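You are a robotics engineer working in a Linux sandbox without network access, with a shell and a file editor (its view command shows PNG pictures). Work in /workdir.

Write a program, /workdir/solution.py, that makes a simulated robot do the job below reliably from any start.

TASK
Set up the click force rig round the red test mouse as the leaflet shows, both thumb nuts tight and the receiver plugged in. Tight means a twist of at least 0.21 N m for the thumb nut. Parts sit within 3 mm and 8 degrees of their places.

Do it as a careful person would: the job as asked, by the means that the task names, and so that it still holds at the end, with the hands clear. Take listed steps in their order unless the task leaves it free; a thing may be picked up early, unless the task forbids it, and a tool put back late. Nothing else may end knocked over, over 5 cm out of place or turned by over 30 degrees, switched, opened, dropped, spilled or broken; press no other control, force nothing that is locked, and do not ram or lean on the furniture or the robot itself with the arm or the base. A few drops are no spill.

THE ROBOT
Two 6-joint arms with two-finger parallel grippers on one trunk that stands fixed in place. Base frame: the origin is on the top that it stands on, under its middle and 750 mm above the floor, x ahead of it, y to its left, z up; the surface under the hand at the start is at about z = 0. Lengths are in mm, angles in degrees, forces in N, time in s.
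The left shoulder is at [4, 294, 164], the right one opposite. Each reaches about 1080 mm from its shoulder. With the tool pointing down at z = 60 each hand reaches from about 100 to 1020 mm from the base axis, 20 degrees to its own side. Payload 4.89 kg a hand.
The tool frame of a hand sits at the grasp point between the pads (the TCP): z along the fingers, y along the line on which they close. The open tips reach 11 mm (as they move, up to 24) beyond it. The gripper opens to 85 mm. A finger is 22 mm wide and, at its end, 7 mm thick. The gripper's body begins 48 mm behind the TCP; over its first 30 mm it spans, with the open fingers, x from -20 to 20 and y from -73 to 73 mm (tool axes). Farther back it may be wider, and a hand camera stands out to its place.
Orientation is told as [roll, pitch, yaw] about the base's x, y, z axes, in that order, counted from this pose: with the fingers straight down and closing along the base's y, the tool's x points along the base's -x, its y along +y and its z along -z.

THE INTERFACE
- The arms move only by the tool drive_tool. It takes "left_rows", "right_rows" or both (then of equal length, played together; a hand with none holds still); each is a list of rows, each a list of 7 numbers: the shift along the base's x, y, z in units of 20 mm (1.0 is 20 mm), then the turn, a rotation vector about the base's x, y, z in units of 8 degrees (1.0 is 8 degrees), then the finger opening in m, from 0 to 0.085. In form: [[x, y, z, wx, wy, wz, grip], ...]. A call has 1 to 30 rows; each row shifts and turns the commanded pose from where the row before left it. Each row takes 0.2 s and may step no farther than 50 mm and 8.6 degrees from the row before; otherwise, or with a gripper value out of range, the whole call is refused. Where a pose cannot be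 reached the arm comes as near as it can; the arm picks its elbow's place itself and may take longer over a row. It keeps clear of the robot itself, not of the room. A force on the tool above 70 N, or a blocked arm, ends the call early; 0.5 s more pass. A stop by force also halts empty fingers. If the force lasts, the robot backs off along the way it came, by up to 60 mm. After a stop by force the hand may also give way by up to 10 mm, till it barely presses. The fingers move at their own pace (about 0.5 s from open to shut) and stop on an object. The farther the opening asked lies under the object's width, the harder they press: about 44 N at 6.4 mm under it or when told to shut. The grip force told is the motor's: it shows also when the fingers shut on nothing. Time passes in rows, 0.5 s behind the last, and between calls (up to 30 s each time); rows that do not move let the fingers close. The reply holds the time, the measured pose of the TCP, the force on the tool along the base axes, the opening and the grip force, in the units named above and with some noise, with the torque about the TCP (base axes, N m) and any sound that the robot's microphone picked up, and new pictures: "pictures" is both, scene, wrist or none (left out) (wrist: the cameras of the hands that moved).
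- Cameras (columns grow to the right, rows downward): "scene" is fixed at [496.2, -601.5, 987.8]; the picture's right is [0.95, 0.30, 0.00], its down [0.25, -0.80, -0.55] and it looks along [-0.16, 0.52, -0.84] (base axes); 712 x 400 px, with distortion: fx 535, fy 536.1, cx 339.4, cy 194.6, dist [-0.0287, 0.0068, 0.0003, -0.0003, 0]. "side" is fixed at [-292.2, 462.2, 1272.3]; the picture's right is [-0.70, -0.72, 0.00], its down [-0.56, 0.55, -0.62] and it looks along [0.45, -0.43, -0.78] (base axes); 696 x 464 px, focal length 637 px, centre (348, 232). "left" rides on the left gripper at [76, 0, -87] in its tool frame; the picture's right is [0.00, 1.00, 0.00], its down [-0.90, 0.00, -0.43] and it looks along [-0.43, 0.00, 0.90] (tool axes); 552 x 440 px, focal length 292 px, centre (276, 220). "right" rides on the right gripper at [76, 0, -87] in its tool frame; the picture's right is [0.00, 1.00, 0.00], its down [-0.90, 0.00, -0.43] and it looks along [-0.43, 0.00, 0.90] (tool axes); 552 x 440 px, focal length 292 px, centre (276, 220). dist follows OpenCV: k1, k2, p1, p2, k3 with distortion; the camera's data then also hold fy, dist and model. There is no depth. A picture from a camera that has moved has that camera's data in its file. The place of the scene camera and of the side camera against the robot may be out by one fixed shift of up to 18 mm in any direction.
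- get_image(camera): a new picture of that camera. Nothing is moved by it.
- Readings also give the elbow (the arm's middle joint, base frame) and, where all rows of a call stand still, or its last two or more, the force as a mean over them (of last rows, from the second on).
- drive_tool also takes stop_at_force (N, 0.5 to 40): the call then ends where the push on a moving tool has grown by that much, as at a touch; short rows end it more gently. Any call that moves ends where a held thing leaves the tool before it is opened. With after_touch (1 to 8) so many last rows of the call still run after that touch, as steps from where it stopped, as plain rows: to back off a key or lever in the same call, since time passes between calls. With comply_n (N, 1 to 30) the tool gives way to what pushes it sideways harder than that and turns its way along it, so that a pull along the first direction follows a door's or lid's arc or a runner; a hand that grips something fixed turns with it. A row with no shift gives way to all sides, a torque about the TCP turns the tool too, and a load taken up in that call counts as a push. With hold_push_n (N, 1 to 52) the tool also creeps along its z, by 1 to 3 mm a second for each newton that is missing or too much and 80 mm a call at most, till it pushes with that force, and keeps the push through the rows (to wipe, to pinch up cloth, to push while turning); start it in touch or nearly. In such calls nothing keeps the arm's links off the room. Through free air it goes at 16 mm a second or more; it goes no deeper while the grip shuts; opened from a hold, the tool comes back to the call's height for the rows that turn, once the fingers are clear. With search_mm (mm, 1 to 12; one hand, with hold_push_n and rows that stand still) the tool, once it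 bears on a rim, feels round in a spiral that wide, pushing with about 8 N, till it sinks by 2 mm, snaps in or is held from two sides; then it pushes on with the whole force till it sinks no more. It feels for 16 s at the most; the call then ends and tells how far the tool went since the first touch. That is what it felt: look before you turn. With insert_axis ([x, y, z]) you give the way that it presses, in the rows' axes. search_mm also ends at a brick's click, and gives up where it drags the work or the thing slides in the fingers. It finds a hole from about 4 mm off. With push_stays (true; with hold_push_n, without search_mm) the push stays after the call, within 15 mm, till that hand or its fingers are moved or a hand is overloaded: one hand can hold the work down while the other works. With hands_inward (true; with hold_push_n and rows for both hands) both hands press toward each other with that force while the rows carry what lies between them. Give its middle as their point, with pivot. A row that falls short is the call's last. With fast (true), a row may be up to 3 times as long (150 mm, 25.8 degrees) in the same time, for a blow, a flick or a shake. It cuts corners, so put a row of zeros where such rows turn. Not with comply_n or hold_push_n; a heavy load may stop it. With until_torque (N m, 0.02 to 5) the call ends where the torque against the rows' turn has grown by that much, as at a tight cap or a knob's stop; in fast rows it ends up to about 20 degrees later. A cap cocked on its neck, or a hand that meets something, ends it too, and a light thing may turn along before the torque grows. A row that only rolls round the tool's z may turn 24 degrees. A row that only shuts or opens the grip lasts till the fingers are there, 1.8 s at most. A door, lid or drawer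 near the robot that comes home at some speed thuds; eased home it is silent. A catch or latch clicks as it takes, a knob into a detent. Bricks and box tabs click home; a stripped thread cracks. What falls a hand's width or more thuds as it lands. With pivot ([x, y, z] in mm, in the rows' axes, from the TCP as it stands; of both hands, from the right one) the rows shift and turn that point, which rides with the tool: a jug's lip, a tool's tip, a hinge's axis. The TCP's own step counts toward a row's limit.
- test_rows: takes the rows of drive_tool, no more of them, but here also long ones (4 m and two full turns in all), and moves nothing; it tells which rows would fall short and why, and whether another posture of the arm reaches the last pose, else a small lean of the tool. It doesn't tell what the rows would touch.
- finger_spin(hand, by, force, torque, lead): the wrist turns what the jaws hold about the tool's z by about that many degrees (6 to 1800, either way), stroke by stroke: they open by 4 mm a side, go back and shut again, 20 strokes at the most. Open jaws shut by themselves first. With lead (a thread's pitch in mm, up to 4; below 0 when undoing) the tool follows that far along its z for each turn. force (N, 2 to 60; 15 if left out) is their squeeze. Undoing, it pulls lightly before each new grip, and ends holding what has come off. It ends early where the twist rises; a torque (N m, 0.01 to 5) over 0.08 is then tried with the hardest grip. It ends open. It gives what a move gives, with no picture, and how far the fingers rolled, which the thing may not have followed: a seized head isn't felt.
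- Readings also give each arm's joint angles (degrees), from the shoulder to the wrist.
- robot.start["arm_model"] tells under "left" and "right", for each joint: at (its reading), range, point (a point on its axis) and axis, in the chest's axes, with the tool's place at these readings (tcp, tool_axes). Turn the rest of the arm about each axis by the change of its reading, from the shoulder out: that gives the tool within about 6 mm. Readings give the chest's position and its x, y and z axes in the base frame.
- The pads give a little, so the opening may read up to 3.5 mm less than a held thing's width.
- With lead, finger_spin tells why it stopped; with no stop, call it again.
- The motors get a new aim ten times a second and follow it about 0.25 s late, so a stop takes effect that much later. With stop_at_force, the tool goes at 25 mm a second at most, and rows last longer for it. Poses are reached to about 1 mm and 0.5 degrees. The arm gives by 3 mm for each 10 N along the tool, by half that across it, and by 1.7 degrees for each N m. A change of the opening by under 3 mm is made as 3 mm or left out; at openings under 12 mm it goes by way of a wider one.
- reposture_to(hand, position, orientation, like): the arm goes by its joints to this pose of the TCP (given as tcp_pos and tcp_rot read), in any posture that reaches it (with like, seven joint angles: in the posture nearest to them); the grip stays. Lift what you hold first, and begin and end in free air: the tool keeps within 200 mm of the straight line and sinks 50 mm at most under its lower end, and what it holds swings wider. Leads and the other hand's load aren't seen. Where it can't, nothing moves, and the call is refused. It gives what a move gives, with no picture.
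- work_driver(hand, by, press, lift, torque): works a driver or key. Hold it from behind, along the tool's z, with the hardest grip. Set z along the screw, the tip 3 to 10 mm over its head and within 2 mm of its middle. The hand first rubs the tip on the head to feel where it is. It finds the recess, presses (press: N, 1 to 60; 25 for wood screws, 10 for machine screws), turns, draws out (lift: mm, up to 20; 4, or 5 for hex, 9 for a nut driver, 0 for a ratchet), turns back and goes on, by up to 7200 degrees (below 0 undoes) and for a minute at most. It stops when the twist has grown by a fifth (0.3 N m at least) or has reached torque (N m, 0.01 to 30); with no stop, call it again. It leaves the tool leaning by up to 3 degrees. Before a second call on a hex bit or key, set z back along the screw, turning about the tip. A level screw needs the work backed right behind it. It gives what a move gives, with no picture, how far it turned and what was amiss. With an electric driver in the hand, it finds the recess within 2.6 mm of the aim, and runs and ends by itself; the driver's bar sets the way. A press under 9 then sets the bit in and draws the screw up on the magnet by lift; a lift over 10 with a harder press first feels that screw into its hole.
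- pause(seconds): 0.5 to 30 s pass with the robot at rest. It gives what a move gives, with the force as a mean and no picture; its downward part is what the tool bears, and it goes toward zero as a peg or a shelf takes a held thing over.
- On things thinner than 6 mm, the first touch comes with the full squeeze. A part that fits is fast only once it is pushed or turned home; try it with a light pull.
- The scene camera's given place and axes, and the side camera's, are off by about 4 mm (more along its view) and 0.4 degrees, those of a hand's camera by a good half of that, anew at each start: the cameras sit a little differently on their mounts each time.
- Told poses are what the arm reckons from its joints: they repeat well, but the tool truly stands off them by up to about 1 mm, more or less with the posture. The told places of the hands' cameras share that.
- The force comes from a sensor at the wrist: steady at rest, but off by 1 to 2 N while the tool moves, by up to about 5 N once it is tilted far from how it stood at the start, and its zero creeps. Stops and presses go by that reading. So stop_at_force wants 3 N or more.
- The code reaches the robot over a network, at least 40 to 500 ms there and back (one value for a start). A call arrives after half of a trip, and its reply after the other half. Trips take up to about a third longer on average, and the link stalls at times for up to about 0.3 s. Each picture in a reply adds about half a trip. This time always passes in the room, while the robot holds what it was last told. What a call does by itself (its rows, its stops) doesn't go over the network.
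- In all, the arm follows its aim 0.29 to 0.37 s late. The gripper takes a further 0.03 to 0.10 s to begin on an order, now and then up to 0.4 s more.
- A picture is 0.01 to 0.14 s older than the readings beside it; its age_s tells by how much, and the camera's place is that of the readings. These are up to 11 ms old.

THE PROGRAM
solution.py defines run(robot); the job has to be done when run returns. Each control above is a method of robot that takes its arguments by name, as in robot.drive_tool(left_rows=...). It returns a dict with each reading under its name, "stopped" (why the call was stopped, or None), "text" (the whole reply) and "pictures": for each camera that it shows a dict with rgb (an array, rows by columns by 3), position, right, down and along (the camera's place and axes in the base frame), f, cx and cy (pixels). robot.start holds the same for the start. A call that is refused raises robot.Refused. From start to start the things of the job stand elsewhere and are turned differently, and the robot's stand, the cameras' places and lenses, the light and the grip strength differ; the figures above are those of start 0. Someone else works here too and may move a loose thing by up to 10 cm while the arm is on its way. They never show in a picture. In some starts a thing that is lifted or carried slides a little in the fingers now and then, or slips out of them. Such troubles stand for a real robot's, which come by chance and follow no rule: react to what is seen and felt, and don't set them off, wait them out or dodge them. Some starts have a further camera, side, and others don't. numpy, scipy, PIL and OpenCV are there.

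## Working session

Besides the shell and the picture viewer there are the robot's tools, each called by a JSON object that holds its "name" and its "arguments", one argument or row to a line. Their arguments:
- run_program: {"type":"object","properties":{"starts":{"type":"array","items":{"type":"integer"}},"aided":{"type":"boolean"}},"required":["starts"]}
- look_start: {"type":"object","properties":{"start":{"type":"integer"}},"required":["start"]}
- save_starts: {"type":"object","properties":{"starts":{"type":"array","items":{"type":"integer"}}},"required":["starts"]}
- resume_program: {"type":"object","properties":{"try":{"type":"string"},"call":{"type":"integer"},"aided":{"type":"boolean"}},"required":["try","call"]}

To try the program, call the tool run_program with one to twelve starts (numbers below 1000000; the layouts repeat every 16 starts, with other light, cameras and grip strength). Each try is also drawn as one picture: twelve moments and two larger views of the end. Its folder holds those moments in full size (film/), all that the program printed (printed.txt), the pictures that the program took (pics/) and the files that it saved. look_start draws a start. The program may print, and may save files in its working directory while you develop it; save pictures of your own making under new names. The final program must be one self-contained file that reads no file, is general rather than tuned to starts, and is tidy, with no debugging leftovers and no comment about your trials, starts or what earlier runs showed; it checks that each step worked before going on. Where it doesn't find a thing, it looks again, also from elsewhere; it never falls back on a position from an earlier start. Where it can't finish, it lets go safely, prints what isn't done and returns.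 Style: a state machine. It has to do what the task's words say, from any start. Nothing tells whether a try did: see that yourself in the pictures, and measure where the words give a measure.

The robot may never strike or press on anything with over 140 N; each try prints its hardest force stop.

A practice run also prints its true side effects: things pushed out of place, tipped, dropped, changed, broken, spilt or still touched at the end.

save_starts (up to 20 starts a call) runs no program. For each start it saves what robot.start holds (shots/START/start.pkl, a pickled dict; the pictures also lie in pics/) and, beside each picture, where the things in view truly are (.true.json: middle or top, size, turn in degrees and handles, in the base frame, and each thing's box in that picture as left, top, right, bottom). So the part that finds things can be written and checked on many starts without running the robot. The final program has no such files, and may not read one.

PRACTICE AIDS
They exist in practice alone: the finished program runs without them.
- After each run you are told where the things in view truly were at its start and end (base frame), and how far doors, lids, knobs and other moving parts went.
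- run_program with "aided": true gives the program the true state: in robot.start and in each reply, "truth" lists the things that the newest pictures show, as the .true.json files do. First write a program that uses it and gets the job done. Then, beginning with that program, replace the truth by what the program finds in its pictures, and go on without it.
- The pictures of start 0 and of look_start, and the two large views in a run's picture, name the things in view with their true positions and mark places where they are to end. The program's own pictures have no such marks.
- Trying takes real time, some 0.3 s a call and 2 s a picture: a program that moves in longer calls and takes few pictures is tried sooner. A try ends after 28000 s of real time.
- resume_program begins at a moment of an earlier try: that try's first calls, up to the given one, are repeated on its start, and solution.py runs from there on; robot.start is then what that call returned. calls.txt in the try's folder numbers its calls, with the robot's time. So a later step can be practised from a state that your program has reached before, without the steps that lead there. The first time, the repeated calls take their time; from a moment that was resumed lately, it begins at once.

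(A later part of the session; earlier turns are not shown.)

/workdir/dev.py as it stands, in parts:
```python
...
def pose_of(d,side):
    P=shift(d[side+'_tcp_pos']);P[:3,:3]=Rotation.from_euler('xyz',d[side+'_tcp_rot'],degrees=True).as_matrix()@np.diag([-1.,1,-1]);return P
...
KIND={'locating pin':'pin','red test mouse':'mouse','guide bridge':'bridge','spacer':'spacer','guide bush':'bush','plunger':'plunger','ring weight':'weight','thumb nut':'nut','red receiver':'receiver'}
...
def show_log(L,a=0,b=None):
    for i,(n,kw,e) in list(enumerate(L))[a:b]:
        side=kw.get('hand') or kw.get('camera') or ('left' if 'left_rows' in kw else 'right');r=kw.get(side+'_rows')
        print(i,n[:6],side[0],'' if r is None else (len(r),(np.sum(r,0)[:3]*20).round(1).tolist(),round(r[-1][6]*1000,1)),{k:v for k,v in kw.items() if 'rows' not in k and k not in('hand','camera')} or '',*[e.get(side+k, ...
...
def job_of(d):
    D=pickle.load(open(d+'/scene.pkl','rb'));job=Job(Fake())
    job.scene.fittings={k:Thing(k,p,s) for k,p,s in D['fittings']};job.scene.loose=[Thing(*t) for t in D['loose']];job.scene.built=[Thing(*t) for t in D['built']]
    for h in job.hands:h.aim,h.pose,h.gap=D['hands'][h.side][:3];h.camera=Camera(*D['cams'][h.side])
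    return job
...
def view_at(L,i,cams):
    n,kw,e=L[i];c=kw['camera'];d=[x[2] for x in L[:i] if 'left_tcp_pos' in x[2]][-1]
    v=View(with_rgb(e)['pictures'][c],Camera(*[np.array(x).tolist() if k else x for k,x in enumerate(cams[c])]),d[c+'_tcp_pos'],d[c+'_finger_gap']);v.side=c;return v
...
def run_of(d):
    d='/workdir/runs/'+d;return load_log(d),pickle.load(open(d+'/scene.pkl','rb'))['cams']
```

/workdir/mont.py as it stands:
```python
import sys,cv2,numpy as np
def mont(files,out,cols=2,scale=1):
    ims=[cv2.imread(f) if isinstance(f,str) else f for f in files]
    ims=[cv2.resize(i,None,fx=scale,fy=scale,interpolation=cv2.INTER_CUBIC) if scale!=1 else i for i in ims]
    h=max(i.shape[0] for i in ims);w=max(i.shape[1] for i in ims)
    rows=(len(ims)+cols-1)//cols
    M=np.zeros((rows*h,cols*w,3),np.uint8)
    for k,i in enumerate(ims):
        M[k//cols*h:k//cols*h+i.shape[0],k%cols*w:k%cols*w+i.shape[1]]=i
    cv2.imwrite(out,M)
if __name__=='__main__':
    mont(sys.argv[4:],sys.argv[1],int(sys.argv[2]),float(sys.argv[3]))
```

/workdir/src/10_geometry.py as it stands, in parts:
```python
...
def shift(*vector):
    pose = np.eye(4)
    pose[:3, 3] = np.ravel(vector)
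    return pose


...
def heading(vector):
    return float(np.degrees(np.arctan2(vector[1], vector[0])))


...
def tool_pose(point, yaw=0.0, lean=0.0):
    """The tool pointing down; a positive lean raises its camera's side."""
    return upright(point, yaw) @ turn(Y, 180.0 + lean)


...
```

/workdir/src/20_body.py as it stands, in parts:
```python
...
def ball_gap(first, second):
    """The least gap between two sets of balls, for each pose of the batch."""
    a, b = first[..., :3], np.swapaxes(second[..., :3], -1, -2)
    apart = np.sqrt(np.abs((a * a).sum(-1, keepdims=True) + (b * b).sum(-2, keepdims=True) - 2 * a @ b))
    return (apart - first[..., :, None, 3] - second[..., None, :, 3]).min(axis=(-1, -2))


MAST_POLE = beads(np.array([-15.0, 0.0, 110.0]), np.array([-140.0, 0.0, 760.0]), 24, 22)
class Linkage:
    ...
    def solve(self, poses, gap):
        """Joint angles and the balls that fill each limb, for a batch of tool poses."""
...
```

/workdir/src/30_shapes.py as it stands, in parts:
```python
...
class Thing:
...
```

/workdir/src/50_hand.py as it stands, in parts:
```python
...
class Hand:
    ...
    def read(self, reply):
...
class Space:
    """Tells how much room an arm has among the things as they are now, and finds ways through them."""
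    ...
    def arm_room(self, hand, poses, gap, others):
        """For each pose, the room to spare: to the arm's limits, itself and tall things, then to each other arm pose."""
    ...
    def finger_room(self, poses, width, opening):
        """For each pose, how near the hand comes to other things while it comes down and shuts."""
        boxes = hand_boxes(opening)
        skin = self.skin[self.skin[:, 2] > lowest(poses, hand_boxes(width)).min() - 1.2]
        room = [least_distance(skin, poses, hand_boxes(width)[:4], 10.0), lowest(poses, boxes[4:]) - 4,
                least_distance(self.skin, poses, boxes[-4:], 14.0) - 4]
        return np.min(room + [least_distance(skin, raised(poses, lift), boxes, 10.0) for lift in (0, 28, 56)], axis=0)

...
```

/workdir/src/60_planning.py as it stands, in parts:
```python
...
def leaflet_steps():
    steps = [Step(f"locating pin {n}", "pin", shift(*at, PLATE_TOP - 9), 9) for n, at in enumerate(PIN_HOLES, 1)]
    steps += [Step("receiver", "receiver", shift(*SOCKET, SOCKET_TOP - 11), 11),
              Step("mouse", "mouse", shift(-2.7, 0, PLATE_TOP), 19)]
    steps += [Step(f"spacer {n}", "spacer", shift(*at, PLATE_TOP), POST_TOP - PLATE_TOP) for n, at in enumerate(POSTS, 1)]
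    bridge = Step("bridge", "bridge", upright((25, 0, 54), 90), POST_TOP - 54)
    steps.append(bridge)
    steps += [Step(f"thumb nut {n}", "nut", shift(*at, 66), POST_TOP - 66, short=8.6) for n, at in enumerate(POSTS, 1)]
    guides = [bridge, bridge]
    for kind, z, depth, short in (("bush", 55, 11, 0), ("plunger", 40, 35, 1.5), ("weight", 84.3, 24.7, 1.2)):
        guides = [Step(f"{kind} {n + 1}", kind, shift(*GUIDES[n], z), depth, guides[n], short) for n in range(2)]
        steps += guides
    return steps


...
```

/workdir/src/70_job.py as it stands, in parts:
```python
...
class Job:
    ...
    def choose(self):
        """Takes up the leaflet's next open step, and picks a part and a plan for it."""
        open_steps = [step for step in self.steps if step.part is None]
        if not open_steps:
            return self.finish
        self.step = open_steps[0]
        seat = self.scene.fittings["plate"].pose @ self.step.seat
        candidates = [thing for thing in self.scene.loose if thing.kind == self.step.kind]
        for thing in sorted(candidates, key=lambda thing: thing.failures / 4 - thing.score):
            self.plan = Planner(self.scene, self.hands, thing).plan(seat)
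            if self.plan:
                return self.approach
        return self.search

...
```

```bash
cd /workdir && cat > nt.sh <<'EOF'
# nt.sh run from to
awk -v a=$2 -v b=$3 '$1>=a && $1<=b' /workdir/runs/$1/notes.txt | grep -v -E "^[0-9]+ (choose|grasp|carry|align|insert|release|tighten|verify)$" | sed 's/  */ /g; s/\[ /[/g; s/ \]/]/g' | cut -c1-${4:-230}
EOF
grep -h -E " check " runs/010_*/notes.txt | wc -l; for s in 0 1 3 4 10 11; do echo == $s; awk '/approach/{n=$2" "$3} / check /{print n, $0}' runs/010_start$s/notes.txt | sed 's/  */ /g; s/\[ /[/g; s/ \]/]/g; s/check//; s/locating //; s/approach//' | tr '\n' ';'; echo; done; grep -E "TROUBLE|SLID|search$" runs/010_*/notes.txt | cut -c10-90 | awk '{k=$2$3$4$5$6$7; if(k!=p)print; p=k}'
```

```text
78
== 0
pin 65  [0.07 0.25 0.06] 0.91 37;pin 87  [0.12 0.07 0.68] 0.91 38;pin 110  [-0.55 -0.32 -0.37] 0.85 37;pin 172  [-0.39 -0.1 0.55] 0.86 38;receiver  197  [0. -0.27 -0.02] 0.74 50;mouse  222  [-0.01 -0.53 -1.11] 0.73 152;spacer 1 245  [-0. -0.33 0.48] 0.54 67;spacer 2 269  [-0.14 -0.52 -0.32] 0.59 76;
== 1
pin 65  [0.09 0.32 0.25] 0.97 40;pin 101  [0.2 0.12 -0.03] 0.94 40;pin 124  [-0. 0.22 -0.13] 0.96 40;pin 147  [0.26 0.16 0.94] 0.96 35;receiver  173  [-0. 0.24 1.63] 0.91 52;mouse  197  [0. -0.13 -0.81] 0.76 153;spacer 1 221  [-0. 0.16 -1.38] 0.79 79;spacer 2 245  [0. -0.02 -0.95] 0.77 81;
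== 3
pin 64  [-0.07 -0.27 -0.24] 0.97 38;pin 87  [-0.07 -0.04 -0.57] 0.94 38;pin 110  [0.18 -0.05 0.78] 0.97 34;pin 133  [-0.33 -0.09 -0.26] 0.93 38;receiver  222  [-0.03 -1.5 0.03] 0.03 38;receiver  288  [-0. -0.4 1.2] 0.92 52;mouse  313  [-0. -0.13 -0.72] 0.72 169;spacer 1 337  [0.13 0.5 -0.16] 0.71 79;spacer 2 360  [-0.17 -0.62 -0.96] 0.74 79;bridge  384  [-0.07 0. -1.1] 0.78 242;thumb nut 410  [0.01 0.03 -0.55] 0.86 102;thumb nut 440  [-0.52 0.06 -0.42] 0.91 101;bush 1 463  [0.54 0.55 -3.17] 0.96 61;
== 4
pin 65  [0.08 0.29 0.42] 0.96 38;pin 88  [0.1 -0.39 0.66] 0.96 38;pin 111  [-0.56 -0.32 -0.2] 0.93 37;pin 134  [-0.36 -0.09 -0.28] 0.9 37;receiver  159  [-0.01 -0.49 -1.15] 0.83 50;mouse  183  [0. 0.56 -0.49] 0.73 168;spacer 1 207  [-0.02 -0.07 -0.12] 0.68 77;spacer 2 231  [0.05 -0. 0.33] 0.66 64;bridge  265  [-0.75 0. -0.09] 0.75 231;thumb nut 293  [-0.25 0.06 -0.4] 0.9 96;thumb nut 320  [-0.81 0.13 -0.82] 0.92 96;bush 1 343  [-0.35 0.1 1.29] 0.96 58;bush 2 366  [-0.71 -0. -0.49] 0.95 58;plunger 1 390  [-0.04 -0.04 -0.13] 0.66 68;plunger 2 525  [0.56 -0.32 -0.79] 0.66 68;weight 1 550  [1.55 -0.9 -0.19] 0.72 78;weight 2 574  [1.56 -0.01 3.96] 0.48 83;
== 10
pin 65  [0.06 0.21 0.44] 0.95 38;pin 93  [-0.04 -0. 1.21] 0.9 38;pin 116  [-0.18 -0. -1.48] 0.93 37;pin 139  [-0.21 0. 0.42] 0.9 39;receiver  162  [-0. 0.28 1.24] 0.87 51;mouse  186  [-0.04 -1.05 -0.91] 0.48 154;spacer 1 210  [-0. 0.02 -1.67] 0.75 78;spacer 2 236  [0. -0.44 -0.54] 0.72 79;bridge  274  [-0.32 -0. -0.26] 0.71 236;thumb nut 318  [-0.56 0.47 -1.63] 0.8 102;thumb nut 343  [0.24 -0.38 0.51] 0.74 101;bush 1 367  [-0.86 -0.24 0.79] 0.89 62;bush 2 440  [0.52 0. -1.14] 0.82 59;plunger 1 484  [0.44 0.77 0.58] 0.58 69;plunger 2 508  [1.42 -0.82 0.52] 0.59 68;weight 1 534  [2.44 1.42 -3.25] 0.59 71;
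== 11
pin 65  [-0. -0.01 -0.43] 0.9 38;pin 88  [-0.18 -0.1 0.04] 0.89 38;pin 111  [-0.41 -0.24 -0.73] 0.83 38;pin 137  [-0.21 -0.12 -0.9] 0.83 24;receiver  190  [0. 0.02 0.75] 0.88 57;mouse  214  [-0. -0.47 -0.32] 0.74 160;spacer 1 238  [0.2 -0.73 -0.86] 0.63 77;spacer 2 262  [0.02 -0.09 -0.52] 0.64 78;bridge  284  [0.26 -0. 0.06] 0.64 247;thumb nut 311  [0.34 0.08 -1.14] 0.88 101;thumb nut 337  [-0.25 -0.32 -0.52] 0.88 99;bush 1 364  [-0.37 -0.37 -1.02] 0.91 61;bush 2 429  [-0.32 0. 1.74] 0.86 62;plunger 1 474  [0.99 1.7 1.15] 0.43 72;plunger 2 499  [1.81 -1.04 -1.61] 0.55 70;weight 1 535  [4.65 2.65 -6.76] 0.44 70;
start0/notes.txt:125 TROUBLE the left arm stopped on its way: stopped in row 2 (l
start0/notes.txt:212  SLID
start0/notes.txt:280 TROUBLE the right arm stopped on its way: stopped in row 7 (
start0/notes.txt:284 search
start0/notes.txt:482 TROUBLE there is no room to take the part
start0/notes.txt:485 search
start1/notes.txt:79  SLID
start1/notes.txt:85 TROUBLE the part does not go home
start1/notes.txt:92  SLID
start1/notes.txt:245 search
start10/notes.txt:84  SLID
start10/notes.txt:257 TROUBLE the part does not go home
start10/notes.txt:264  SLID
start10/notes.txt:383 TROUBLE the left arm stopped on its way: stopped in row 1 (
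start10/notes.txt:387  SLID
start10/notes.txt:534 TROUBLE the part does not sit in its place
start10/notes.txt:553  SLID
start10/notes.txt:566 TROUBLE the part does not go home
start10/notes.txt:591  SLID
start10/notes.txt:606 TROUBLE the part does not go home
start10/notes.txt:613  SLID
start10/notes.txt:623 TROUBLE the part does not go home
start11/notes.txt:154  SLID
start11/notes.txt:160 TROUBLE the part does not go home
start11/notes.txt:167  SLID
start11/notes.txt:174 TROUBLE the part does not go home
start11/notes.txt:181  SLID
start11/notes.txt:507 TROUBLE the fingers did not close on the part
start11/notes.txt:535 TROUBLE the part does not sit in its place
start11/notes.txt:568 TROUBLE the part does not go home
start3/notes.txt:78  SLID
start3/notes.txt:153 TROUBLE the part does not go home
start3/notes.txt:173  SLID
start3/notes.txt:179 TROUBLE the part does not go home
start3/notes.txt:199  SLID
start3/notes.txt:205 TROUBLE the part does not go home
start3/notes.txt:212  SLID
start3/notes.txt:222 TROUBLE the part does not sit in its place
start3/notes.txt:266  SLID
start3/notes.txt:272 TROUBLE the part does not go home
start3/notes.txt:279  SLID
start3/notes.txt:463 TROUBLE the part does not sit in its place
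start3/notes.txt:491 TROUBLE the part does not go home
start3/notes.txt:498  SLID
start3/notes.txt:504 TROUBLE the part does not go home
start3/notes.txt:511  SLID
start3/notes.txt:514 TROUBLE the right arm stopped on its way: stopped in row 1 (
start4/notes.txt:237 TROUBLE the fingers met something on their way down
start4/notes.txt:281  SLID
start4/notes.txt:390 search
start4/notes.txt:574 TROUBLE the part does not sit in its place
start4/notes.txt:578 search
```

```bash
cd /workdir && export OMP_NUM_THREADS=1 && cat > slid.py <<'EOF'
exec(open('dev.py').read())
for d in sys.argv[1:]:
    d=d.split('/')[-1];L,C=run_of(d);G=pickle.load(open(f'runs/{d}/grips.pkl','rb'));N={int(l.split()[0]):l for l in open(f'runs/{d}/notes.txt') if ' held ' in l and 'TROUBLE' not in l};g0=None
    for i,(k,g,what) in G.items():
        if what==' grip':g0=g
        n,kw,e=L[i];c=kw['camera'];T=pose_of([x[2] for x in L[:i] if 'left_tcp_pos' in x[2]][-1],c);t=Thing(k,T@g0)
        tr=[x for x in e['truth'] if KIND.get(x['name'])==k and np.linalg.norm(x['centre']-t.centre)<30]
        if not tr:continue
        dv=np.array(tr[0]['centre'])-t.centre
        if np.linalg.norm(dv)>2 or abs(tr[0]['tilt']-t.tilt)>2.5 or any(f'{i}  SLID' in l for l in open(f'runs/{d}/notes.txt')):print(d[4:],i,k,what,'tool',(dv@T[:3,:3]).round(1),'tilt',tr[0]['tilt'],round(t.tilt),re.sub(' +',' ',N.get(i,'').strip()[9:]))
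EOF
python slid.py runs/010_*; sh nt.sh 010_start3 133 225
```

```text
start0 212 mouse  held tool [-0.6  0.1 -1.3] tilt 0 0  [-0.26 -0. 0.52] -0.96 0.62 56.2
start1 79 pin  held tool [-0.1 -0.5 -0. ] tilt 0 0 [-1.96 -0.01 -1.91] -7.93 0.65 12.0
start1 92 pin  held tool [-0.4 -0.6 -0.3] tilt 0 0 [1.75 0. 1.99] 7.07 0.65 12.0
start1 138 pin  held tool [-0.3  0.1 -0.6] tilt 0 0  [-0.57 -0. -1.03] -3.29 0.74 12.0
start1 164 receiver  held tool [ 0.1 -0.7  0. ] tilt 0 0  [-1.24 -0. 0.58] -4.25 0.68 16.0
start1 187 mouse  held tool [ 0.6 -0.5  0.2] tilt 0 0  [-0.51 0.01 1.24] -1.85 0.59 54.9
start10 50 pin  grip tool [0.3 0.2 0.2] tilt 1 0 
start10 84 pin  held tool [1.  0.4 1.3] tilt 0 0 [-0.37 0. 2.04] -1.48 0.55 11.9
start10 101 pin  grip tool [ 2.  -0.4  0.5] tilt 0 0 
start10 107 pin  held tool [ 1.  -0.3 -0.1] tilt 1 0  [-1.41 0. -0.81] -5.68 0.48 11.9
start10 153 receiver  held tool [ 0.3 -0.5 -0.4] tilt 1 0  [-1.53 0. 0.17] -5.26 0.62 15.8
start10 176 mouse  held tool [ 0.1  0.  -0.1] tilt 0 0  [-0.6 0. 1.24] -2.14 0.49 56.2
start10 250 bridge  held tool [ 0.   0.3 -0.2] tilt 0 0  [-0.08 -0. -0.4 ] -0.82 0.37 32.0
start10 264 bridge  held tool [ 0.6 -0.1  0.1] tilt 1 0  [0.61 0. 6.79] 5.36 0.29 32.0
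start10 285 nut  held tool [ 0.3  0.2 -0.1] tilt 0 0  [ 1.31 -0. -0.01] 9.67 0.45 27.7
start10 381 bush  held tool [-0.2 -0.1 -0.3] tilt 90 90  [-4.71 -0. -4.17] 24.98 0.55 17.6
start10 387 bush  held tool [-0.5  0.5  0.4] tilt 90 90  [ 3.4 -0. 2.72] -17.93 0.56 17.6
start10 404 bush  grip tool [-2.4  0.6  3.4] tilt 90 90 
start10 409 bush  held tool [-2.2  0.4  3.8] tilt 0 0  [-1.07 0. 0.09] -4.69 0.76 17.6
start10 498 plunger  held tool [0.4 0.1 1.3] tilt 1 1  [ 1.05 -0. 1.05] 0.22 0.57 6.1
start10 553 weight  held tool [0.1 0.2 1.3] tilt 0 0  [-1.66 0.01 2.1 ] -10.63 0.32 20.5
start10 591 weight  held tool [ 0.2 -0.   3.2] tilt 1 0  [0.07 0. 1.53] 0.5 0.32 20.5
start10 613 weight  held tool [ 0.4 -0.3  2.8] tilt 1 0  [ 1.85 -0. -0.28] 11.81 0.42 20.5
start10 630 weight  held tool [ 0.5 -0.5  3.1] tilt 1 0  [-0.04 0. -0.07] -0.27 0.4 20.5
start10 643 weight  held tool [ 0.2 -0.2  3.2] tilt 0 0  [0.02 0. 0.03] 0.16 0.41 20.5
start10 656 weight  held tool [0.2 0.4 2.4] tilt 0 0  [-0.03 0. 0.02] -0.21 0.42 20.5
start10 668 weight  held tool [ 0.7 -0.   2.7] tilt 1 0  [-0.02 0. -0.04] -0.11 0.41 20.5
start11 154 receiver  held tool [ 0.1 -0.4 -0.7] tilt 0 0  [-6.1 0.01 1.19] -21.36 0.67 16.1
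start11 167 receiver  held tool [ 0.8 -0.1 -1.4] tilt 6 1  [-0.47 0.01 0.99] -1.72 0.55 16.1
start11 181 receiver  held tool [ 1.7  0.3 -1.2] tilt 16 0  [ 9.2 -0.01 -1.79] 32.09 0.6 16.1
start11 204 mouse  held tool [-0.4 -0.3  0.1] tilt 0 0  [-0.48 0.01 0.91] -0.8 0.66 56.1
start11 395 bush  grip tool [-2.2  0.   3.9] tilt 90 90 
start11 398 bush  held tool [-2.3  0.1  3.3] tilt 1 0  [ 0.25 -0. -0.45] 2.75 0.6 17.7
start3 78 pin  held tool [0.4 0.3 1.3] tilt 0 0 [ 0.11 -0. 1.43] 0.43 0.8 11.9
start3 101 pin  held tool [-0.1  0.1 -0.5] tilt 0 0  [-0.73 -0. -1.01] -3.88 0.65 11.9
start3 148 receiver  held tool [-0.2  0.4  0.5] tilt 0 0  [-6.74 0. 2.34] -23.7 0.72 15.8
start3 173 receiver  held tool [ 0.7 -0.5 -0.6] tilt 1 0  [ 0.01 -0. -1.35] 0.05 0.63 15.8
start3 199 receiver  held tool [ 1.2 -0.1 -2.1] tilt 4 0  [1.46 0. 0.37] 5.33 0.51 15.8
start3 212 receiver  held tool [ 1.5 -0.1 -2.3] tilt 4 0  [-2. -0. -0.28] -7.39 0.48 15.8
start3 266 receiver  held tool [ 0.2 -0.3  0.4] tilt 0 0  [-6.35 0. 1.44] -22.29 0.72 15.8
start3 279 receiver  held tool [ 0.2 -0.1 -0.5] tilt 5 0  [ 5.89 0. -1.03] 20.7 0.65 15.8
start3 454 bush  held tool [-0.8 -0.2 -0. ] tilt 2 0  [ 1.16 -0. -1.06] 2.69 0.86 18.4
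start3 498 bush  held tool [  1.1  -0.2 -12.5] tilt 1 1  [-3.23 0.01 -9.38] -19.34 0.35 17.3
start3 511 bush  held tool [  1.4  -0.2 -13. ] tilt 2 0  [ -3.61 0.01 -11.53] -24.77 0.48 17.3
start3 521 bush  held tool [  1.3  -0.8 -13. ] tilt 2 0  [0.02 0. 0.02] 0.2 0.46 17.3
start3 531 bush  held tool [  0.9  -0.5 -12.6] tilt 2 0  [ 0.01 -0. 0.02] 0.04 0.47 17.3
start3 541 bush  held tool [  1.1  -0.6 -12.3] tilt 2 0  [-0.08 0. -0.23] -0.66 0.47 17.3
start3 551 bush  held tool [  1.3  -0.4 -12.8] tilt 2 0  [-0.06 0. -0.21] -0.46 0.47 17.3
start3 561 bush  held tool [  1.   -0.8 -12.5] tilt 2 0  [ 0.01 -0. -0.03] 0.05 0.5 17.3
133 rig [0.24 0.18 -0.46] -0.15 0.6 215
133 check [-0.33 -0.09 -0.26] 0.93 38
133 receiver approach
133 plan left [278.44 -292.42 25.75] [278.44 -292.42 49.] [-0. 0. 40.] True 1.52 29.5
136 seen [-0.14 -0.24 0.] 0.8 0.0
141 shut 15.8 15.5 [0.5 -0.35 0.7] [-0.01 0. -0.17] 30.1
142 grip [-1.48 -0. 0.72] 0.44 32
148 held [-6.74 0. 2.34] -23.7 0.72 15.8
148 SLID
148 rig [-0.06 0.06 -0.31] -0.02 0.72 560
151 over [0.21 -0.25 -0.12] [-0.18 -0. 0.05]
152 down True [0.31 -0.55 7.48] [0.1 -0.2 0.5]
153 search [-10.19 -2.05 2.38] [-1.8 0.17 10.77] the left tool went since the first touch: [-10.1, -1.5, -4.8] stopped in row 4 (left hand): it sank and bears again, or is held from two sides
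153 TROUBLE the part does not go home
153 recover
160 held [-0. -0. -0.86] -0.01 0.69 15.8
160 rig [0.23 0.16 -0.29] -0.06 0.72 550
164 over [-0.01 -0.59 0.46] [-0. -0.1 -0.02]
165 down True [-0.01 -0.49 6.76] [-0.6 -0.6 0.]
166 search [-7.61 -0.39 2.86] [-2.56 0.33 10.58] the left tool went since the first touch: [-7.4, 0.3, -3.9] stopped in row 4 (left hand): it sank and bears again, or is held from two sides
166 TROUBLE the part does not go home
166 recover
173 held [0.01 -0. -1.35] 0.05 0.63 15.8
173 SLID
173 rig [-0.07 0.1 -0.2] 0.03 0.7 544
177 over [0.08 -0.25 0.51] [0.27 -0.05 0.]
178 down True [0.08 -0.65 7.71] [-0.2 -0.3 0.4]
179 search [-5.72 0.15 4.91] [-1.18 0.78 7.47] the left tool went since the first touch: [-5.7, 0.6, -2.6]
179 TROUBLE the part does not go home
179 recover
186 held [0.29 0. 0.25] 1.07 0.63 15.8
186 rig [0.14 0.17 -0.21] -0.07 0.7 549
190 over [0.51 -0.4 0.12] [0.28 0.34 -0.4]
191 down True [0.51 -0. 7.12] [-0.1 -0.4 0.2]
192 search [-8.39 -0.5 2.72] [-1.51 -0.2 8.61] the left tool went since the first touch: [-8.6, -0.4, -4.1] stopped in row 4 (left hand): it sank and bears again, or is held from two sides
192 TROUBLE the part does not go home
192 recover
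199 held [1.46 0. 0.37] 5.33 0.51 15.8
199 SLID
199 rig [-0.02 0.22 -0.23] -0.01 0.72 545
203 over [0.9 -1.1 -0.14] [0.19 0.41 0.49]
204 down True [0.4 -0.6 6.86] [-0.2 -0.3 0.7]
205 search [-10.6 -0.1 2.46] [-0.37 -0.44 9.06] the left tool went since the first touch: [-10.7, 0.6, -4.1] stopped in row 4 (left hand): it sank and bears again, or is held from two sides
205 TROUBLE the part does not go home
205 recover
212 held [-2. -0. -0.28] -7.39 0.48 15.8
212 SLID
212 rig [0.02 0.06 -0.38] -0.02 0.7 554
216 over [-0.2 0.03 0.22] [-0.09 0.21 -0.4]
218 down False [0.1 -0.07 5.32] [-0.5 0.1 0.1]
219 search [-12.5 1.83 0.42] [-1.82 -0.73 9.84] the left tool went since the first touch: [-12.2, 1.9, -5.0] stopped in row 4 (left hand): it sank and bears again, or is held from two sides
222 rig [0.46 0.15 0.89] 0.06 0.59 322
222 check [-0.03 -1.5 0.03] 0.03 38
222 TROUBLE the part does not sit in its place
222 recover
```

```bash
cd /workdir && export OMP_NUM_THREADS=1 && cat > top.py <<'EOF'
exec(open('dev.py').read())
d=sys.argv[1];a,b=int(sys.argv[2]),int(sys.argv[3]);L,C=run_of(d);last=None
P=[p for k,p,s in pickle.load(open(f'runs/{d}/scene.pkl','rb'))['fittings'] if k=='plate'][0][:2,3];P=np.round(P/10)*10
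for i,(n,kw,e) in enumerate(L):
    if e['pictures'] and a<=i<=b:
        s=[(t['name'].split()[-1][:4],*(np.array(t['centre'])-(*P,0)).astype(int).tolist(),'/%d'%(t['yaw'] if 'mouse' in t['name'] else t['tilt'])) for t in e['truth'] if t['centre'][2]>62 and 'nut' not in t['name'] or 'mouse' in t['name']]
        if s and s!=last:print(i,' | '.join(' '.join(map(str,x)) for x in s));last=s
EOF
python top.py 010_start10 440 560; sh nt.sh 010_start10 470 534; python top.py 010_start11 429 560;  sh nt.sh 010_start11 460 535; python top.py 010_start4 366 580;  sh nt.sh 010_start4 535 575
```

```text
440 mous -3 0 30 /-93 | bush 25 14 65 /0 | bush 26 -14 65 /0
442 mous -3 0 30 /-93 | bush 26 -14 65 /0
451 mous -3 0 30 /-93 | plun -199 -81 67 /81 | bush 26 -14 65 /0
459 mous -3 0 30 /-93 | bush 26 -14 65 /0
473 mous -3 0 30 /-93 | bush 25 14 65 /0 | plun 10 -10 128 /1 | bush 26 -14 65 /0
475 mous -3 0 30 /-93 | bush 25 14 65 /0 | plun 39 39 129 /1 | bush 26 -14 65 /0
484 mous -3 0 30 /-93 | bush 26 14 65 /0 | plun 26 14 74 /3 | bush 26 -14 65 /0
486 mous -3 0 30 /-93 | plun 26 14 74 /3 | bush 26 -14 65 /0
496 mous -3 0 30 /-93 | bush 26 14 65 /0 | plun 26 14 74 /3 | bush 26 -14 65 /0 | plun 49 -27 129 /1
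498 mous -3 0 30 /-93 | bush 26 14 65 /0 | plun 26 14 74 /3 | bush 26 -14 65 /0 | plun 1 1 127 /1
508 mous -3 0 30 /-93 | bush 26 14 65 /0 | plun 26 14 74 /3 | bush 26 -15 65 /0 | plun 27 -15 75 /1
511 mous -3 0 30 /-93 | plun 26 14 74 /3 | bush 26 -15 65 /0 | plun 27 -15 75 /1
522 mous -3 0 30 /-93 | bush 26 14 65 /0 | plun 26 14 74 /3 | weig 1 0 136 /0 | bush 26 -15 65 /0 | plun 27 -15 75 /1
524 mous -3 0 30 /-93 | bush 26 14 65 /0 | plun 26 14 74 /3 | weig 50 28 136 /0 | bush 26 -15 65 /0 | plun 27 -15 75 /1
534 mous -3 0 30 /-93 | bush 26 15 66 /3 | plun 26 16 74 /4 | weig 27 17 93 /4 | bush 26 -15 65 /0 | plun 27 -15 75 /1
551 mous -3 0 30 /-93 | bush 26 15 66 /3 | plun 26 16 74 /4 | weig 27 17 93 /4 | bush 26 -15 65 /0 | plun 27 -15 75 /1 | weig 49 -1 135 /0
553 mous -3 0 30 /-93 | bush 26 15 66 /3 | plun 26 16 74 /4 | weig 27 17 93 /4 | bush 26 -15 65 /0 | plun 27 -15 75 /1 | weig 0 28 134 /0
475 held [0.03 -0. -0.19] 0.24 0.87 6.1
475 rig [0.12 -0.6 0.35] -0.07 0.67 278
475 guide [0.01 -0.05 -0.13] 0.0 0.82 120
478 over [-0.03 0.12 0.05] [0.14 -0.08 -0.08]
481 down False [-0.13 -0.08 0.05] [-0.9 0.9 -1.1]
484 rig [-0.37 -0.28 0.3] 0.31 0.64 162
484 check [0.44 0.77 0.58] 0.58 69
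484 plunger 2 approach
484 plan left [180.19 21.16 7.86] [194.45 -10.39 27.51] [35.27 0. 64.09] True 5.86 20.0
486 seen [0.7 -0.28 0.] 0.78 80.7
491 shut 6.1 6 [-0.34 0. 0.69] [0.75 0.98 1.43] 30.8
492 grip [-0.44 -0.41 0.1] 0.78 109
498 held [1.05 -0. 1.05] 0.22 0.57 6.1
498 SLID
498 rig [1.16 0.27 -0.18] 0.19 0.46 195
498 guide [-0.35 0.42 0.39] 0.0 0.88 123
502 over [0.1 -0.89 0.43] [-0.14 0. 0.19]
505 down False [0.2 -0.69 0.53] [-0.2 0.4 -0.4]
508 rig [0.93 -0.02 -0.13] -0.06 0.43 99
508 check [1.42 -0.82 0.52] 0.59 68
508 weight 1 approach
508 plan left [350.22 -323.54 9.] [350.22 -323.54 27.] [0. 0. 27.] True 1.19 36.0
511 seen [-0.36 0.18 0.] 0.76 0.0
516 shut 21.6 22 [0.34 0.65 0.5] [-0.05 -0.09 0.75] 31.5
517 grip [-0.16 0. 0.5] 0.82 71
524 held [-0.22 0. 0.05] -1.42 0.85 20.5
524 rig [0.35 -0.06 -0.6] 0.1 0.51 499
524 guide [2.8 0.24 0.05] 2.93 0.68 103
528 over [-0.43 -0.66 0.05] [0.06 -0.31 -0.13]
531 down False [-0.73 0.07 0.45] [0.3 0.7 0.]
534 rig [0.32 -0.17 -0.18] 0.03 0.52 283
534 check [2.44 1.42 -3.25] 0.59 71
534 TROUBLE the part does not sit in its place
534 recover
429 mous -2 0 30 /-90 | bush 25 14 65 /0 | bush 25 -15 65 /0
440 mous -2 0 30 /-90 | bush 25 14 65 /0 | bush 25 -15 65 /0 | plun 21 221 66 /81
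448 mous -2 0 30 /-90 | bush 25 14 65 /0 | bush 25 -15 65 /0
462 mous -2 0 30 /-90 | bush 25 14 65 /0 | plun 11 -9 128 /0 | bush 25 -15 65 /0
464 mous -2 0 30 /-90 | bush 25 14 65 /0 | plun 39 39 128 /0 | bush 25 -15 65 /0
474 mous -2 0 30 /-90 | bush 26 14 65 /2 | plun 27 15 75 /5 | bush 25 -15 65 /0
487 mous -2 0 30 /-90 | bush 26 14 65 /2 | plun 27 15 75 /5 | bush 25 -15 65 /0 | plun 49 -28 128 /0
489 mous -2 0 30 /-90 | bush 26 14 65 /2 | plun 27 15 75 /5 | bush 25 -15 65 /0 | plun 1 0 128 /0
499 mous -2 0 30 /-90 | bush 26 14 65 /2 | plun 27 15 75 /5 | bush 25 -16 65 /0 | plun 26 -17 75 /3
524 mous -2 0 30 /-90 | bush 26 14 65 /2 | plun 27 15 75 /5 | weig 0 0 135 /0 | bush 25 -16 65 /0 | plun 26 -17 75 /3
526 mous -2 0 30 /-90 | bush 26 14 65 /2 | plun 27 15 75 /5 | weig 49 28 136 /0 | bush 25 -16 65 /0 | plun 26 -17 75 /3
535 mous -2 0 30 /-90 | bush 26 15 66 /7 | plun 27 16 74 /7 | weig 28 19 93 /7 | bush 25 -16 65 /0 | plun 26 -17 75 /3
551 mous -2 0 30 /-90 | bush 26 15 66 /7 | plun 27 16 74 /7 | weig 28 19 93 /7 | bush 25 -16 65 /0 | plun 26 -17 75 /3 | weig 1 0 136 /0
553 mous -2 0 30 /-90 | bush 26 15 66 /7 | plun 27 16 74 /7 | weig 28 19 93 /7 | bush 25 -16 65 /0 | plun 26 -17 75 /3 | weig 49 28 136 /0
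464 held [-0.22 0. -0.19] -0.09 0.83 5.9
464 rig [0.37 -0.14 -0.07] -0.02 0.64 247
464 guide [0.19 -0.8 -0.16] 0.0 0.84 127
468 over [0.34 -0.82 -0.36] [-0.28 -0.07 -0.1]
471 down False [0.24 -0.62 -0.36] [0.2 -0.3 1.4]
474 rig [0.24 -0.45 -0.15] 0.12 0.57 147
474 check [0.99 1.7 1.15] 0.43 72
474 plunger 2 approach
474 plan left [330.7 189.22 7.86] [347.92 219.25 27.51] [35.27 0. 64.09] True 5.98 20.0
477 seen [-0.53 -0.24 0.] 0.62 80.7
482 shut 5.9 6 [-0. -0.08 0.59] [-1.84 -1.73 0.42] 33.4
483 grip [-1.12 -0.43 0.51] 0.69 125
489 held [-0.21 -0. 0.09] -0.36 0.52 5.9
489 rig [1.14 0.86 0.01] 0.2 0.47 195
489 guide [-1.04 -1.29 -0.08] 0.0 0.9 128
493 over [0.09 0.27 0.06] [0.37 0.02 0.32]
496 down False [0.49 0.27 0.16] [1.8 1.2 1.5]
499 rig [0.38 0.26 -0.12] -0.16 0.45 100
499 check [1.81 -1.04 -1.61] 0.55 70
499 weight 1 approach
499 plan left [96.8 -69.44 9.] [96.5 -68.31 27.88] [-8.35 0. 26.63] True 2.5 36.0
502 seen [0.03 0.13 0.] 0.68 0.0
507 shut 12.7 22 [0.58 -0.42 0.52] [0.21 -0.07 0.29] 0.0
507 TROUBLE the fingers did not close on the part
507 recover
511 weight 1 approach
511 plan left [177.06 -38.99 9.] [177.06 -38.99 27.] [0. 0. 27.] True 0.84 36.0
514 seen [0.13 0.05 0.] 0.74 0.0
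519 shut 21.7 22 [-0.29 0.04 0.5] [-0.33 0.17 0.35] 35.0
520 grip [-0.23 -0. 0.56] 0.83 73
526 held [-0.22 0. -0.03] -1.41 0.82 21.7
526 rig [0. -0.2 0.] 0.04 0.51 481
526 guide [3.12 3.02 1.09] 4.92 0.7 101
529 over [0.04 0.09 0.15] [-0.01 0.22 -0.15]
532 down False [0.66 0. -0.55] [-0.6 0.1 -0.5]
535 rig [-0.25 -0.38 -0.15] 0.08 0.49 273
535 check [4.65 2.65 -6.76] 0.44 70
535 TROUBLE the part does not sit in its place
535 recover
366 mous -2 1 30 /-90 | bush 25 14 65 /0 | bush 25 -14 65 /0
378 mous -2 1 30 /-90 | bush 25 14 65 /0 | bush 25 -14 65 /0 | plun 5 -5 127 /1
380 mous -2 1 30 /-90 | bush 25 14 65 /0 | bush 25 -14 65 /0 | plun 44 35 127 /1
390 mous -2 1 30 /-90 | bush 25 15 65 /0 | bush 25 -14 65 /0 | plun 26 15 74 /2
513 mous -2 1 30 /-90 | bush 25 15 65 /0 | plun 50 -27 128 /0 | bush 25 -14 65 /0 | plun 26 15 74 /2
515 mous -2 1 30 /-90 | bush 25 15 65 /0 | plun 2 1 128 /0 | bush 25 -14 65 /0 | plun 26 15 74 /2
525 mous -2 1 30 /-90 | bush 25 15 65 /0 | plun 25 -15 74 /1 | bush 25 -15 65 /0 | plun 26 15 74 /2
538 mous -2 1 30 /-90 | bush 25 15 65 /0 | plun 25 -15 74 /1 | weig 49 -1 137 /0 | bush 25 -15 65 /0 | plun 26 15 74 /2
540 mous -2 1 30 /-90 | bush 25 15 65 /0 | plun 25 -15 74 /1 | weig 1 27 137 /0 | bush 25 -15 65 /0 | plun 26 15 74 /2
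550 mous -2 1 30 /-90 | bush 26 15 65 /3 | plun 25 -15 74 /1 | weig 27 14 93 /3 | bush 25 -15 65 /0 | plun 27 15 74 /3
562 mous -2 1 30 /-90 | bush 26 15 65 /3 | plun 25 -15 74 /1 | weig 27 14 93 /3 | bush 25 -15 65 /0 | plun 27 15 74 /3 | weig 53 -15 137 /1
564 mous -2 1 30 /-90 | bush 26 15 65 /3 | plun 25 -15 74 /1 | weig 27 14 93 /3 | bush 25 -15 65 /0 | plun 27 15 74 /3 | weig -3 -15 136 /1
574 mous -2 1 30 /-90 | bush 26 15 65 /3 | plun 27 -13 74 /4 | weig 27 14 93 /3 | bush 26 -14 65 /3 | plun 27 15 74 /3 | weig 27 -12 93 /4
540 held [-0.2 0. -0.03] -1.3 0.62 21.6
540 rig [0.8 0.91 -0.05] 0.58 0.28 412
540 guide [1.23 -1.54 -0.33] 3.72 0.76 104
544 over [-0.25 0.27 -0.74] [-0.12 0.19 -0.13]
547 down False [-0.12 0.12 -0.34] [0.5 -0.9 0.]
550 rig [0.78 1.06 0.23] 0.56 0.3 227
550 check [1.55 -0.9 -0.19] 0.72 78
550 weight 2 approach
550 plan right [357.51 -400.14 9.] [357.51 -400.14 27.] [0. 0. 27.] True 1.54 36.0
552 seen [0.15 -1.19 0.] 0.81 0.0
557 shut 21.6 22 [-0.06 0.13 0.3] [0.15 -0.7 1.07] 40.7
558 grip [0.15 0. 0.4] 0.75 74
564 held [0.01 -0. 0.25] 0.03 0.64 21.6
564 rig [0.51 0.76 -0.74] 0.52 0.47 557
564 guide [0.55 -0.23 0.31] 1.61 0.75 106
568 over [-0.18 0.62 -0.17] [0.2 0.4 -0.13]
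571 down False [0.57 0.59 0.13] [0.5 -1. 0.8]
574 rig [0.66 0.86 -0.34] 0.54 0.46 274
574 check [1.56 -0.01 3.96] 0.48 83
574 TROUBLE the part does not sit in its place
574 recover
```

```bash
cd /workdir && export OMP_NUM_THREADS=1 && sh nt.sh 010_start10 367 441 150; cat > t1.py <<'EOF'
exec(open('dev.py').read())
L,C=run_of('010_start10');show_log(L,376,386)
for i in (377,382,383):print(L[i][2]['left_joint angles'],L[i][2]['left_elbow'])
job=job_of('runs/010_start10');print(job.scene.fittings['leaflet'].pose[:3,3]);h=job.hands[0]
T=pose_of(L[383][2],'left');sp=Space(job.scene);j,lm=h.linkage.solve(T[None],18)
for k,b in lm.items():
    b=b[0];d=sp.tall.query(b[:,:3])[0]-b[:,3];print(k,b[d.argmin()],d.min(),ball_gap(b,MAST_POLE),b[(b[:,2]-b[:,3]).argmin()])
for d in ('010_start1','010_start0'):
    job=job_of('runs/'+d)
    for t in job.scene.loose:
        if t.kind=='bridge':
            print(t.centre,t.score,heading(t.pose[:3,0]));sp=Space(job.scene,t)
            for h in job.hands:
                P=np.array([t.pose@shift(x,0,0)@tool_pose((0,0,26),y,l) for x in (-50,0,50) for y in (0,180) for l in (0,)]);print(h.side,sp.arm_room(h,P,32,h.other.parked_balls)[:3].round(),sp.finger_room(P,32,37))
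EOF
python t1.py
```

```text
367 rig [1.54 -0.13 1.14] 0.23 0.38 108
367 check [-0.86 -0.24 0.79] 0.89 62
367 bush 2 approach
367 plan left [229.73 -47.91 10.] [229.73 -61.47 25.67] [4.37 0. 14.04] False 7.8 33.0
371 seen [-0.37 0.19 0.] 0.91 180.0
375 shut 17.6 19 [0.14 0.08 0.83] [0.71 1.49 0.9] 23.3
376 grip [-0.82 0. 0.5] 0.82 64
380 set_down
381 held [-4.71 -0. -4.17] 24.98 0.55 17.6
381 SLID
383 TROUBLE the left arm stopped on its way: stopped in row 1 (left hand): the arm was blocked (forearm on something outside); the commanded pose is n
383 recover
386 set_down
387 held [3.4 -0. 2.72] -17.93 0.56 17.6
387 SLID
392 down [0.17 0.91 0.63] [0.2 1.1 0.7]
395 bush 2 approach
395 plan left [180.52 -111.16 13.5] [180.52 -128.33 30.82] [6.96 0. 31.46] False 5.06 33.0
398 seen [0.95 -1.55 0.] 0.89 90.0
403 shut 17.6 19 [-0.12 0.67 -0.22] [-0.02 1.16 1.02] 22.6
404 grip [-0.62 -0. -0.38] 0.75 55
408 set_down
409 held [-1.07 0. 0.09] -4.69 0.76 17.6
409 SLID
414 down [0.3 0.46 2.32] [0.5 0.6 2.3]
417 bush 2 approach
417 plan left [180.52 -111.16 10.] [180.52 -111.16 37.] [-0. 0. 37.] True 2.1 33.0
419 seen [-0.22 -2.76 0.] 0.9 0.0
424 shut 17.6 19 [-0.9 0.12 0.9] [-0.01 0.57 1.18] 22.4
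425 grip [-0.3 -0. 1.01] 0.8 63
431 held [0.08 -0. 0.] 0.45 0.78 17.6
431 rig [0.15 0.02 0.07] 0.1 0.58 424
431 guide [-0.22 0.18 -0.08] 0.0 0.83 126
435 over [-0.2 0.66 -0.7] [0.1 -0.1 -0.03]
437 down False [0.5 0.26 -0.2] [0.2 0.1 1.2]
440 rig [0.24 -0.21 0.1] 0.07 0.53 242
440 check [0.52 0. -1.14] 0.82 59
440 plunger 1 approach
440 plan left [109.38 138.63 7.86] [110.08 115.92 33.34] [56.76 0. 31.05] False 1.42 20.0
376 get_im l         
377 drive_ l (5, [0.0, 0.0, 58.0], 10.0)  [229.4, -61.3, 84.2] [-0.2, 50.2, -90.3] [0.5, 0.8, -0.1] 17.6 23.6  
378 drive_ l (25, [158.4, 663.3, 256.3], 10.0)  [386.6, 601.7, 342.0] [-0.1, 0.1, 50.3] [-0.2, -0.3, 0.4] 17.6 23.3  
379 drive_ r (16, [-58.8, -465.2, -80.0], 42.1)  [388.1, -602.1, 339.7] [0.3, 0.1, -49.8] [0.2, 0.0, 0.3] 42.1 0.0  
380 drive_ l (26, [-207.2, -697.5, -254.9], 10.0)  [178.2, -95.4, 87.1] [-0.3, -39.9, -90.0] [-0.2, 1.4, 0.2] 17.6 23.3  
381 get_im l         
382 drive_ l (4, [0.0, 4.2, -23.2], 10.0)  [178.1, -91.5, 65.2] [0.4, -65.1, -90.2] [0.3, 1.4, 0.2] 17.6 24.0  hardest press of base, trunk or arm so far: 50 N
383 drive_ l (1, [2.4, 0.2, -3.4], 10.0)  [177.0, -91.6, 66.1] [0.4, -65.2, -90.5] [0.9, 2.1, 0.3] 17.6 23.5 stopped in row 1 (left hand): the arm was blocked (forearm on something outside); the commanded pose is now the measured one hardest press of base, trunk or arm so far: 75 N
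stops so far: 1
stopped in row 1 (left hand): the arm was blocked (forearm on something outside); the commanded pose is now the measured one
384 pause r  {'seconds': 1} [388.1, -602.1, 339.6] [0.2, 0.0, -49.7] [0.3, 0.0, 0.1] 42.1 0.1  hardest press of base, trunk or arm so far: 75 N
stops so far: 1
385 drive_ l (1, [0.0, 0.0, 1.0], 10.0) {'stop_at_force': 20} [176.9, -91.5, 66.4] [0.3, -65.2, -90.4] [0.8, 1.8, 0.6] 17.6 23.7  hardest press of base, trunk or arm so far: 75 N
stops so far: 1
[64.5, 38.1, 0.0, 80.2, 71.0, 109.3, -17.2] [166.1, 180.0, 499.0]
[42.9, 43.8, 0.0, 145.8, 245.5, 48.5, -24.3] [270.9, 214.8, 470.9]
[42.9, 43.8, 0.0, 145.9, 245.5, 48.3, -24.4] [270.9, 214.8, 470.9]
[513.06   6.78   0.  ]
shoulder [-47.4 304.2 164.   60. ] 213.20071645700125 220.98989729680972 [ 60.2 419.9  34.   62. ]
upper [  9.2  278.88 225.48  50.  ] 221.26885047785112 177.20245961886982 [-33.78 318.84 164.    50.  ]
fore [222.57 259.35  84.88  40.  ] 204.6050530106863 287.98137223702594 [222.57 259.35  84.88  40.  ]
wrist [177.15  55.46 134.05  40.  ] 67.90318270582569 137.4368352107622 [131.97 170.17  76.61  40.  ]
hand [131.07 -26.13  96.17  26.  ] 25.194925042239348 99.03035403799598 [177.41  38.95  33.89  26.  ]
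[ 167.18 -419.29    6.  ] 0.8108886562343294 110.75206284714868
left [[ -27.  -16.  -27.   -8.  -25.    4.]
 [ -73.  -75. -108. -108. -113. -113.]
 [ -42.  -46.  -86.  -86. -102. -102.]] [10. 10. 10. 10. 10. 10.]
right [[-131. -131. -133. -133. -127. -127.]
 [ 251.  251.  217.  217.  240.  240.]
 [ 223.  223.  180.  180.  184.  184.]] [10. 10. 10. 10. 10. 10.]
[ 309.99 -330.04    6.  ] 0.7189747914028749 32.904429158230315
left [[ 48.  48.  70.  70.  88.  88.]
 [-47. -47. -38. -18. -16.  15.]
 [ -8.  -8.  21.  33.  47.  68.]] [10. 10.  0.  0.  0.  0.]
right [[-34. -34.   4.   4.  31.  31.]
 [305. 305. 332. 332. 340. 340.]
 [337. 337. 368. 368. 378. 378.]] [10. 10.  0.  0.  0.  0.]
```

```bash
cd /workdir && export OMP_NUM_THREADS=1 && cat > t1.py <<'EOF'
exec(open('dev.py').read())
job=job_of('runs/010_start1')
for t in job.scene.loose:
    if t.kind=='bridge':
        sp=Space(job.scene,t)
        for h in job.hands:
            for x in (-60,0,30,60):
                P=np.array([t.pose@shift(x,0,0)@tool_pose((0,0,26),y,l) for y in (0,180) for l in (-40,-30,-15,0,15,30,45)]);r=sp.arm_room(h,P,32,h.other.parked_balls);print(h.side,x,r[0].round(),r[1:].max(0).round(),r[1:].argmax(0))
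for s in range(16):
    T={}
    for f in glob.glob(f'shots/{s}/pics/*.true.json'):
        J=json.load(open(f));J=J if isinstance(J,list) else J.get('things',J)
        for t in J:
            if t['name'] in KIND:T[(KIND[t['name']],tuple(t['centre']))]=t.get('yaw')
    print(s,len(T),[(k,c[:2],y,round(np.hypot(c[0]-4,abs(c[1])-294))) for (k,c),y in T.items() if np.hypot(c[0]-4,abs(c[1])-294)<(310 if k in('bridge','mouse','receiver','plunger') else 180)])
EOF
python t1.py
```

```text
left -60 [-88. -88. -88. -28. -27. -28. -30. -10.  -8. -11. -16. -88. -88. -88.] [  3.   4.  -1. -16. -32. -44. -56. -53. -44. -32. -26. -19.  -1.   2.] [1 1 1 2 4 4 4 4 4 4 2 2 1 1]
left 0 [-88. -88. -28. -27. -26. -26. -28.  -1.   3.   1.  -8. -26. -88. -88.] [-33. -35. -49. -61. -69. -71. -72. -72. -71. -69. -61. -49. -35. -34.] [0 1 1 2 2 4 4 4 4 2 2 2 2 1]
left 30 [-88. -88. -28. -26. -25. -26. -28.   6.  12.  10.  -1. -14. -88. -88.] [-51. -57. -66. -72. -71. -64. -58. -60. -64. -71. -72. -66. -57. -48.] [1 1 1 2 2 4 4 4 4 2 2 2 2 1]
left 60 [-88. -88. -27. -25. -24. -25. -27.  13.  20.  20.   7.  -8. -88. -88.] [-68. -70. -72. -68. -58. -46. -42. -41. -46. -58. -68. -72. -70. -67.] [1 1 2 2 4 4 4 4 4 4 2 2 2 1]
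right -60 [ -20.  -36.  -64. -103. -147. -253. -357. -333. -253. -147. -103. -102.  -69.  -31.] [442. 358. 228. 237. 320. 399. 506. 508. 399. 320. 237. 228. 358. 482.] [2 2 2 3 3 3 3 3 3 3 3 2 2 2]
right 0 [ -72.  -86. -123. -133. -148. -236. -127. -118. -236. -148. -133. -123. -110.  -93.] [345. 244. 222. 273. 312. 462. 415. 465. 462. 312. 273. 222. 244. 398.] [2 2 3 3 3 3 3 3 3 3 3 3 2 2]
right 30 [ -86.  -98. -120. -127. -144.  -96.  -88. -100.  -96. -144. -127. -120.  -98. -112.] [284. 187. 275. 261. 371. 462. 431. 439. 462. 371. 261. 275. 187. 340.] [2 3 3 3 0 3 3 3 3 0 3 3 3 2]
right 60 [ -98. -136. -114. -129. -139.  -85.  -49.  -64.  -85. -139. -129. -114. -136.  -92.] [208. 218. 255. 281. 436. 437. 406. 415. 437. 436. 281. 255. 218. 274.] [2 3 3 3 3 3 3 3 3 3 3 3 3 2]
0 16 [('plunger', (135.0, -60.0), 147.0, 268), ('receiver', (260.0, -238.0), -89.0, 262)]
1 16 [('bridge', (167.0, -419.0), -70.0, 205), ('plunger', (191.0, 231.0), -74.0, 197), ('plunger', (157.0, -41.0), -177.0, 296), ('receiver', (292.0, -229.0), -72.0, 295)]
2 16 [('pin', (49.0, 215.0), -43.0, 91), ('plunger', (157.0, 62.0), -164.0, 278), ('receiver', (193.0, -165.0), -74.0, 229)]
3 16 [('pin', (131.0, 214.0), 89.0, 150), ('bush', (158.0, 249.0), 37.0, 160), ('plunger', (70.0, 151.0), 32.0, 157), ('plunger', (167.0, -146.0), -53.0, 220), ('receiver', (278.0, -293.0), -73.0, 274)]
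4 16 [('spacer', (147.0, 275.0), 139.0, 144)]
5 16 [('plunger', (248.0, -137.0), 55.0, 290), ('receiver', (206.0, -219.0), -95.0, 215)]
6 16 [('pin', (43.0, 123.0), 29.0, 175), ('mouse', (224.0, 452.0), -127.0, 271), ('plunger', (127.0, 86.0), -91.0, 242), ('receiver', (236.0, -214.0), -61.0, 245), ('nut', (79.0, -302.0), -22.0, 75)]
7 16 [('pin', (101.0, 147.0), -4.0, 176), ('mouse', (227.0, 344.0), -120.0, 229), ('plunger', (120.0, 10.0), 77.0, 307), ('receiver', (244.0, -126.0), -120.0, 293), ('nut', (106.0, -275.0), 65.0, 104)]
8 16 [('nut', (128.0, -253.0), -82.0, 131)]
9 16 [('bridge', (268.0, -298.0), 15.0, 264), ('plunger', (195.0, 51.0), -69.0, 309), ('bush', (13.0, 207.0), -106.0, 87), ('plunger', (175.0, -46.0), 77.0, 301)]
10 16 [('mouse', (160.0, -101.0), 54.0, 248), ('plunger', (110.0, 138.0), 3.0, 189), ('nut', (153.0, -220.0), 57.0, 166)]
11 16 [('mouse', (129.0, 12.0), -129.0, 308), ('plunger', (135.0, -125.0), 73.0, 214), ('bush', (101.0, 171.0), 118.0, 157), ('plunger', (204.0, -95.0), 143.0, 282), ('receiver', (289.0, -258.0), -74.0, 287)]
12 16 [('pin', (140.0, 258.0), -60.0, 141), ('bridge', (257.0, -280.0), 132.0, 253), ('plunger', (188.0, 377.0), 70.0, 202)]
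13 16 [('pin', (125.0, 225.0), -32.0, 139), ('spacer', (58.0, 253.0), -35.0, 68), ('receiver', (210.0, -122.0), -68.0, 268)]
14 16 [('mouse', (143.0, -27.0), -88.0, 301), ('plunger', (109.0, -119.0), 110.0, 204), ('receiver', (254.0, -298.0), -93.0, 250)]
15 16 [('plunger', (170.0, -223.0), -6.0, 181), ('plunger', (173.0, 157.0), 84.0, 218), ('receiver', (236.0, -265.0), -81.0, 234)]
```

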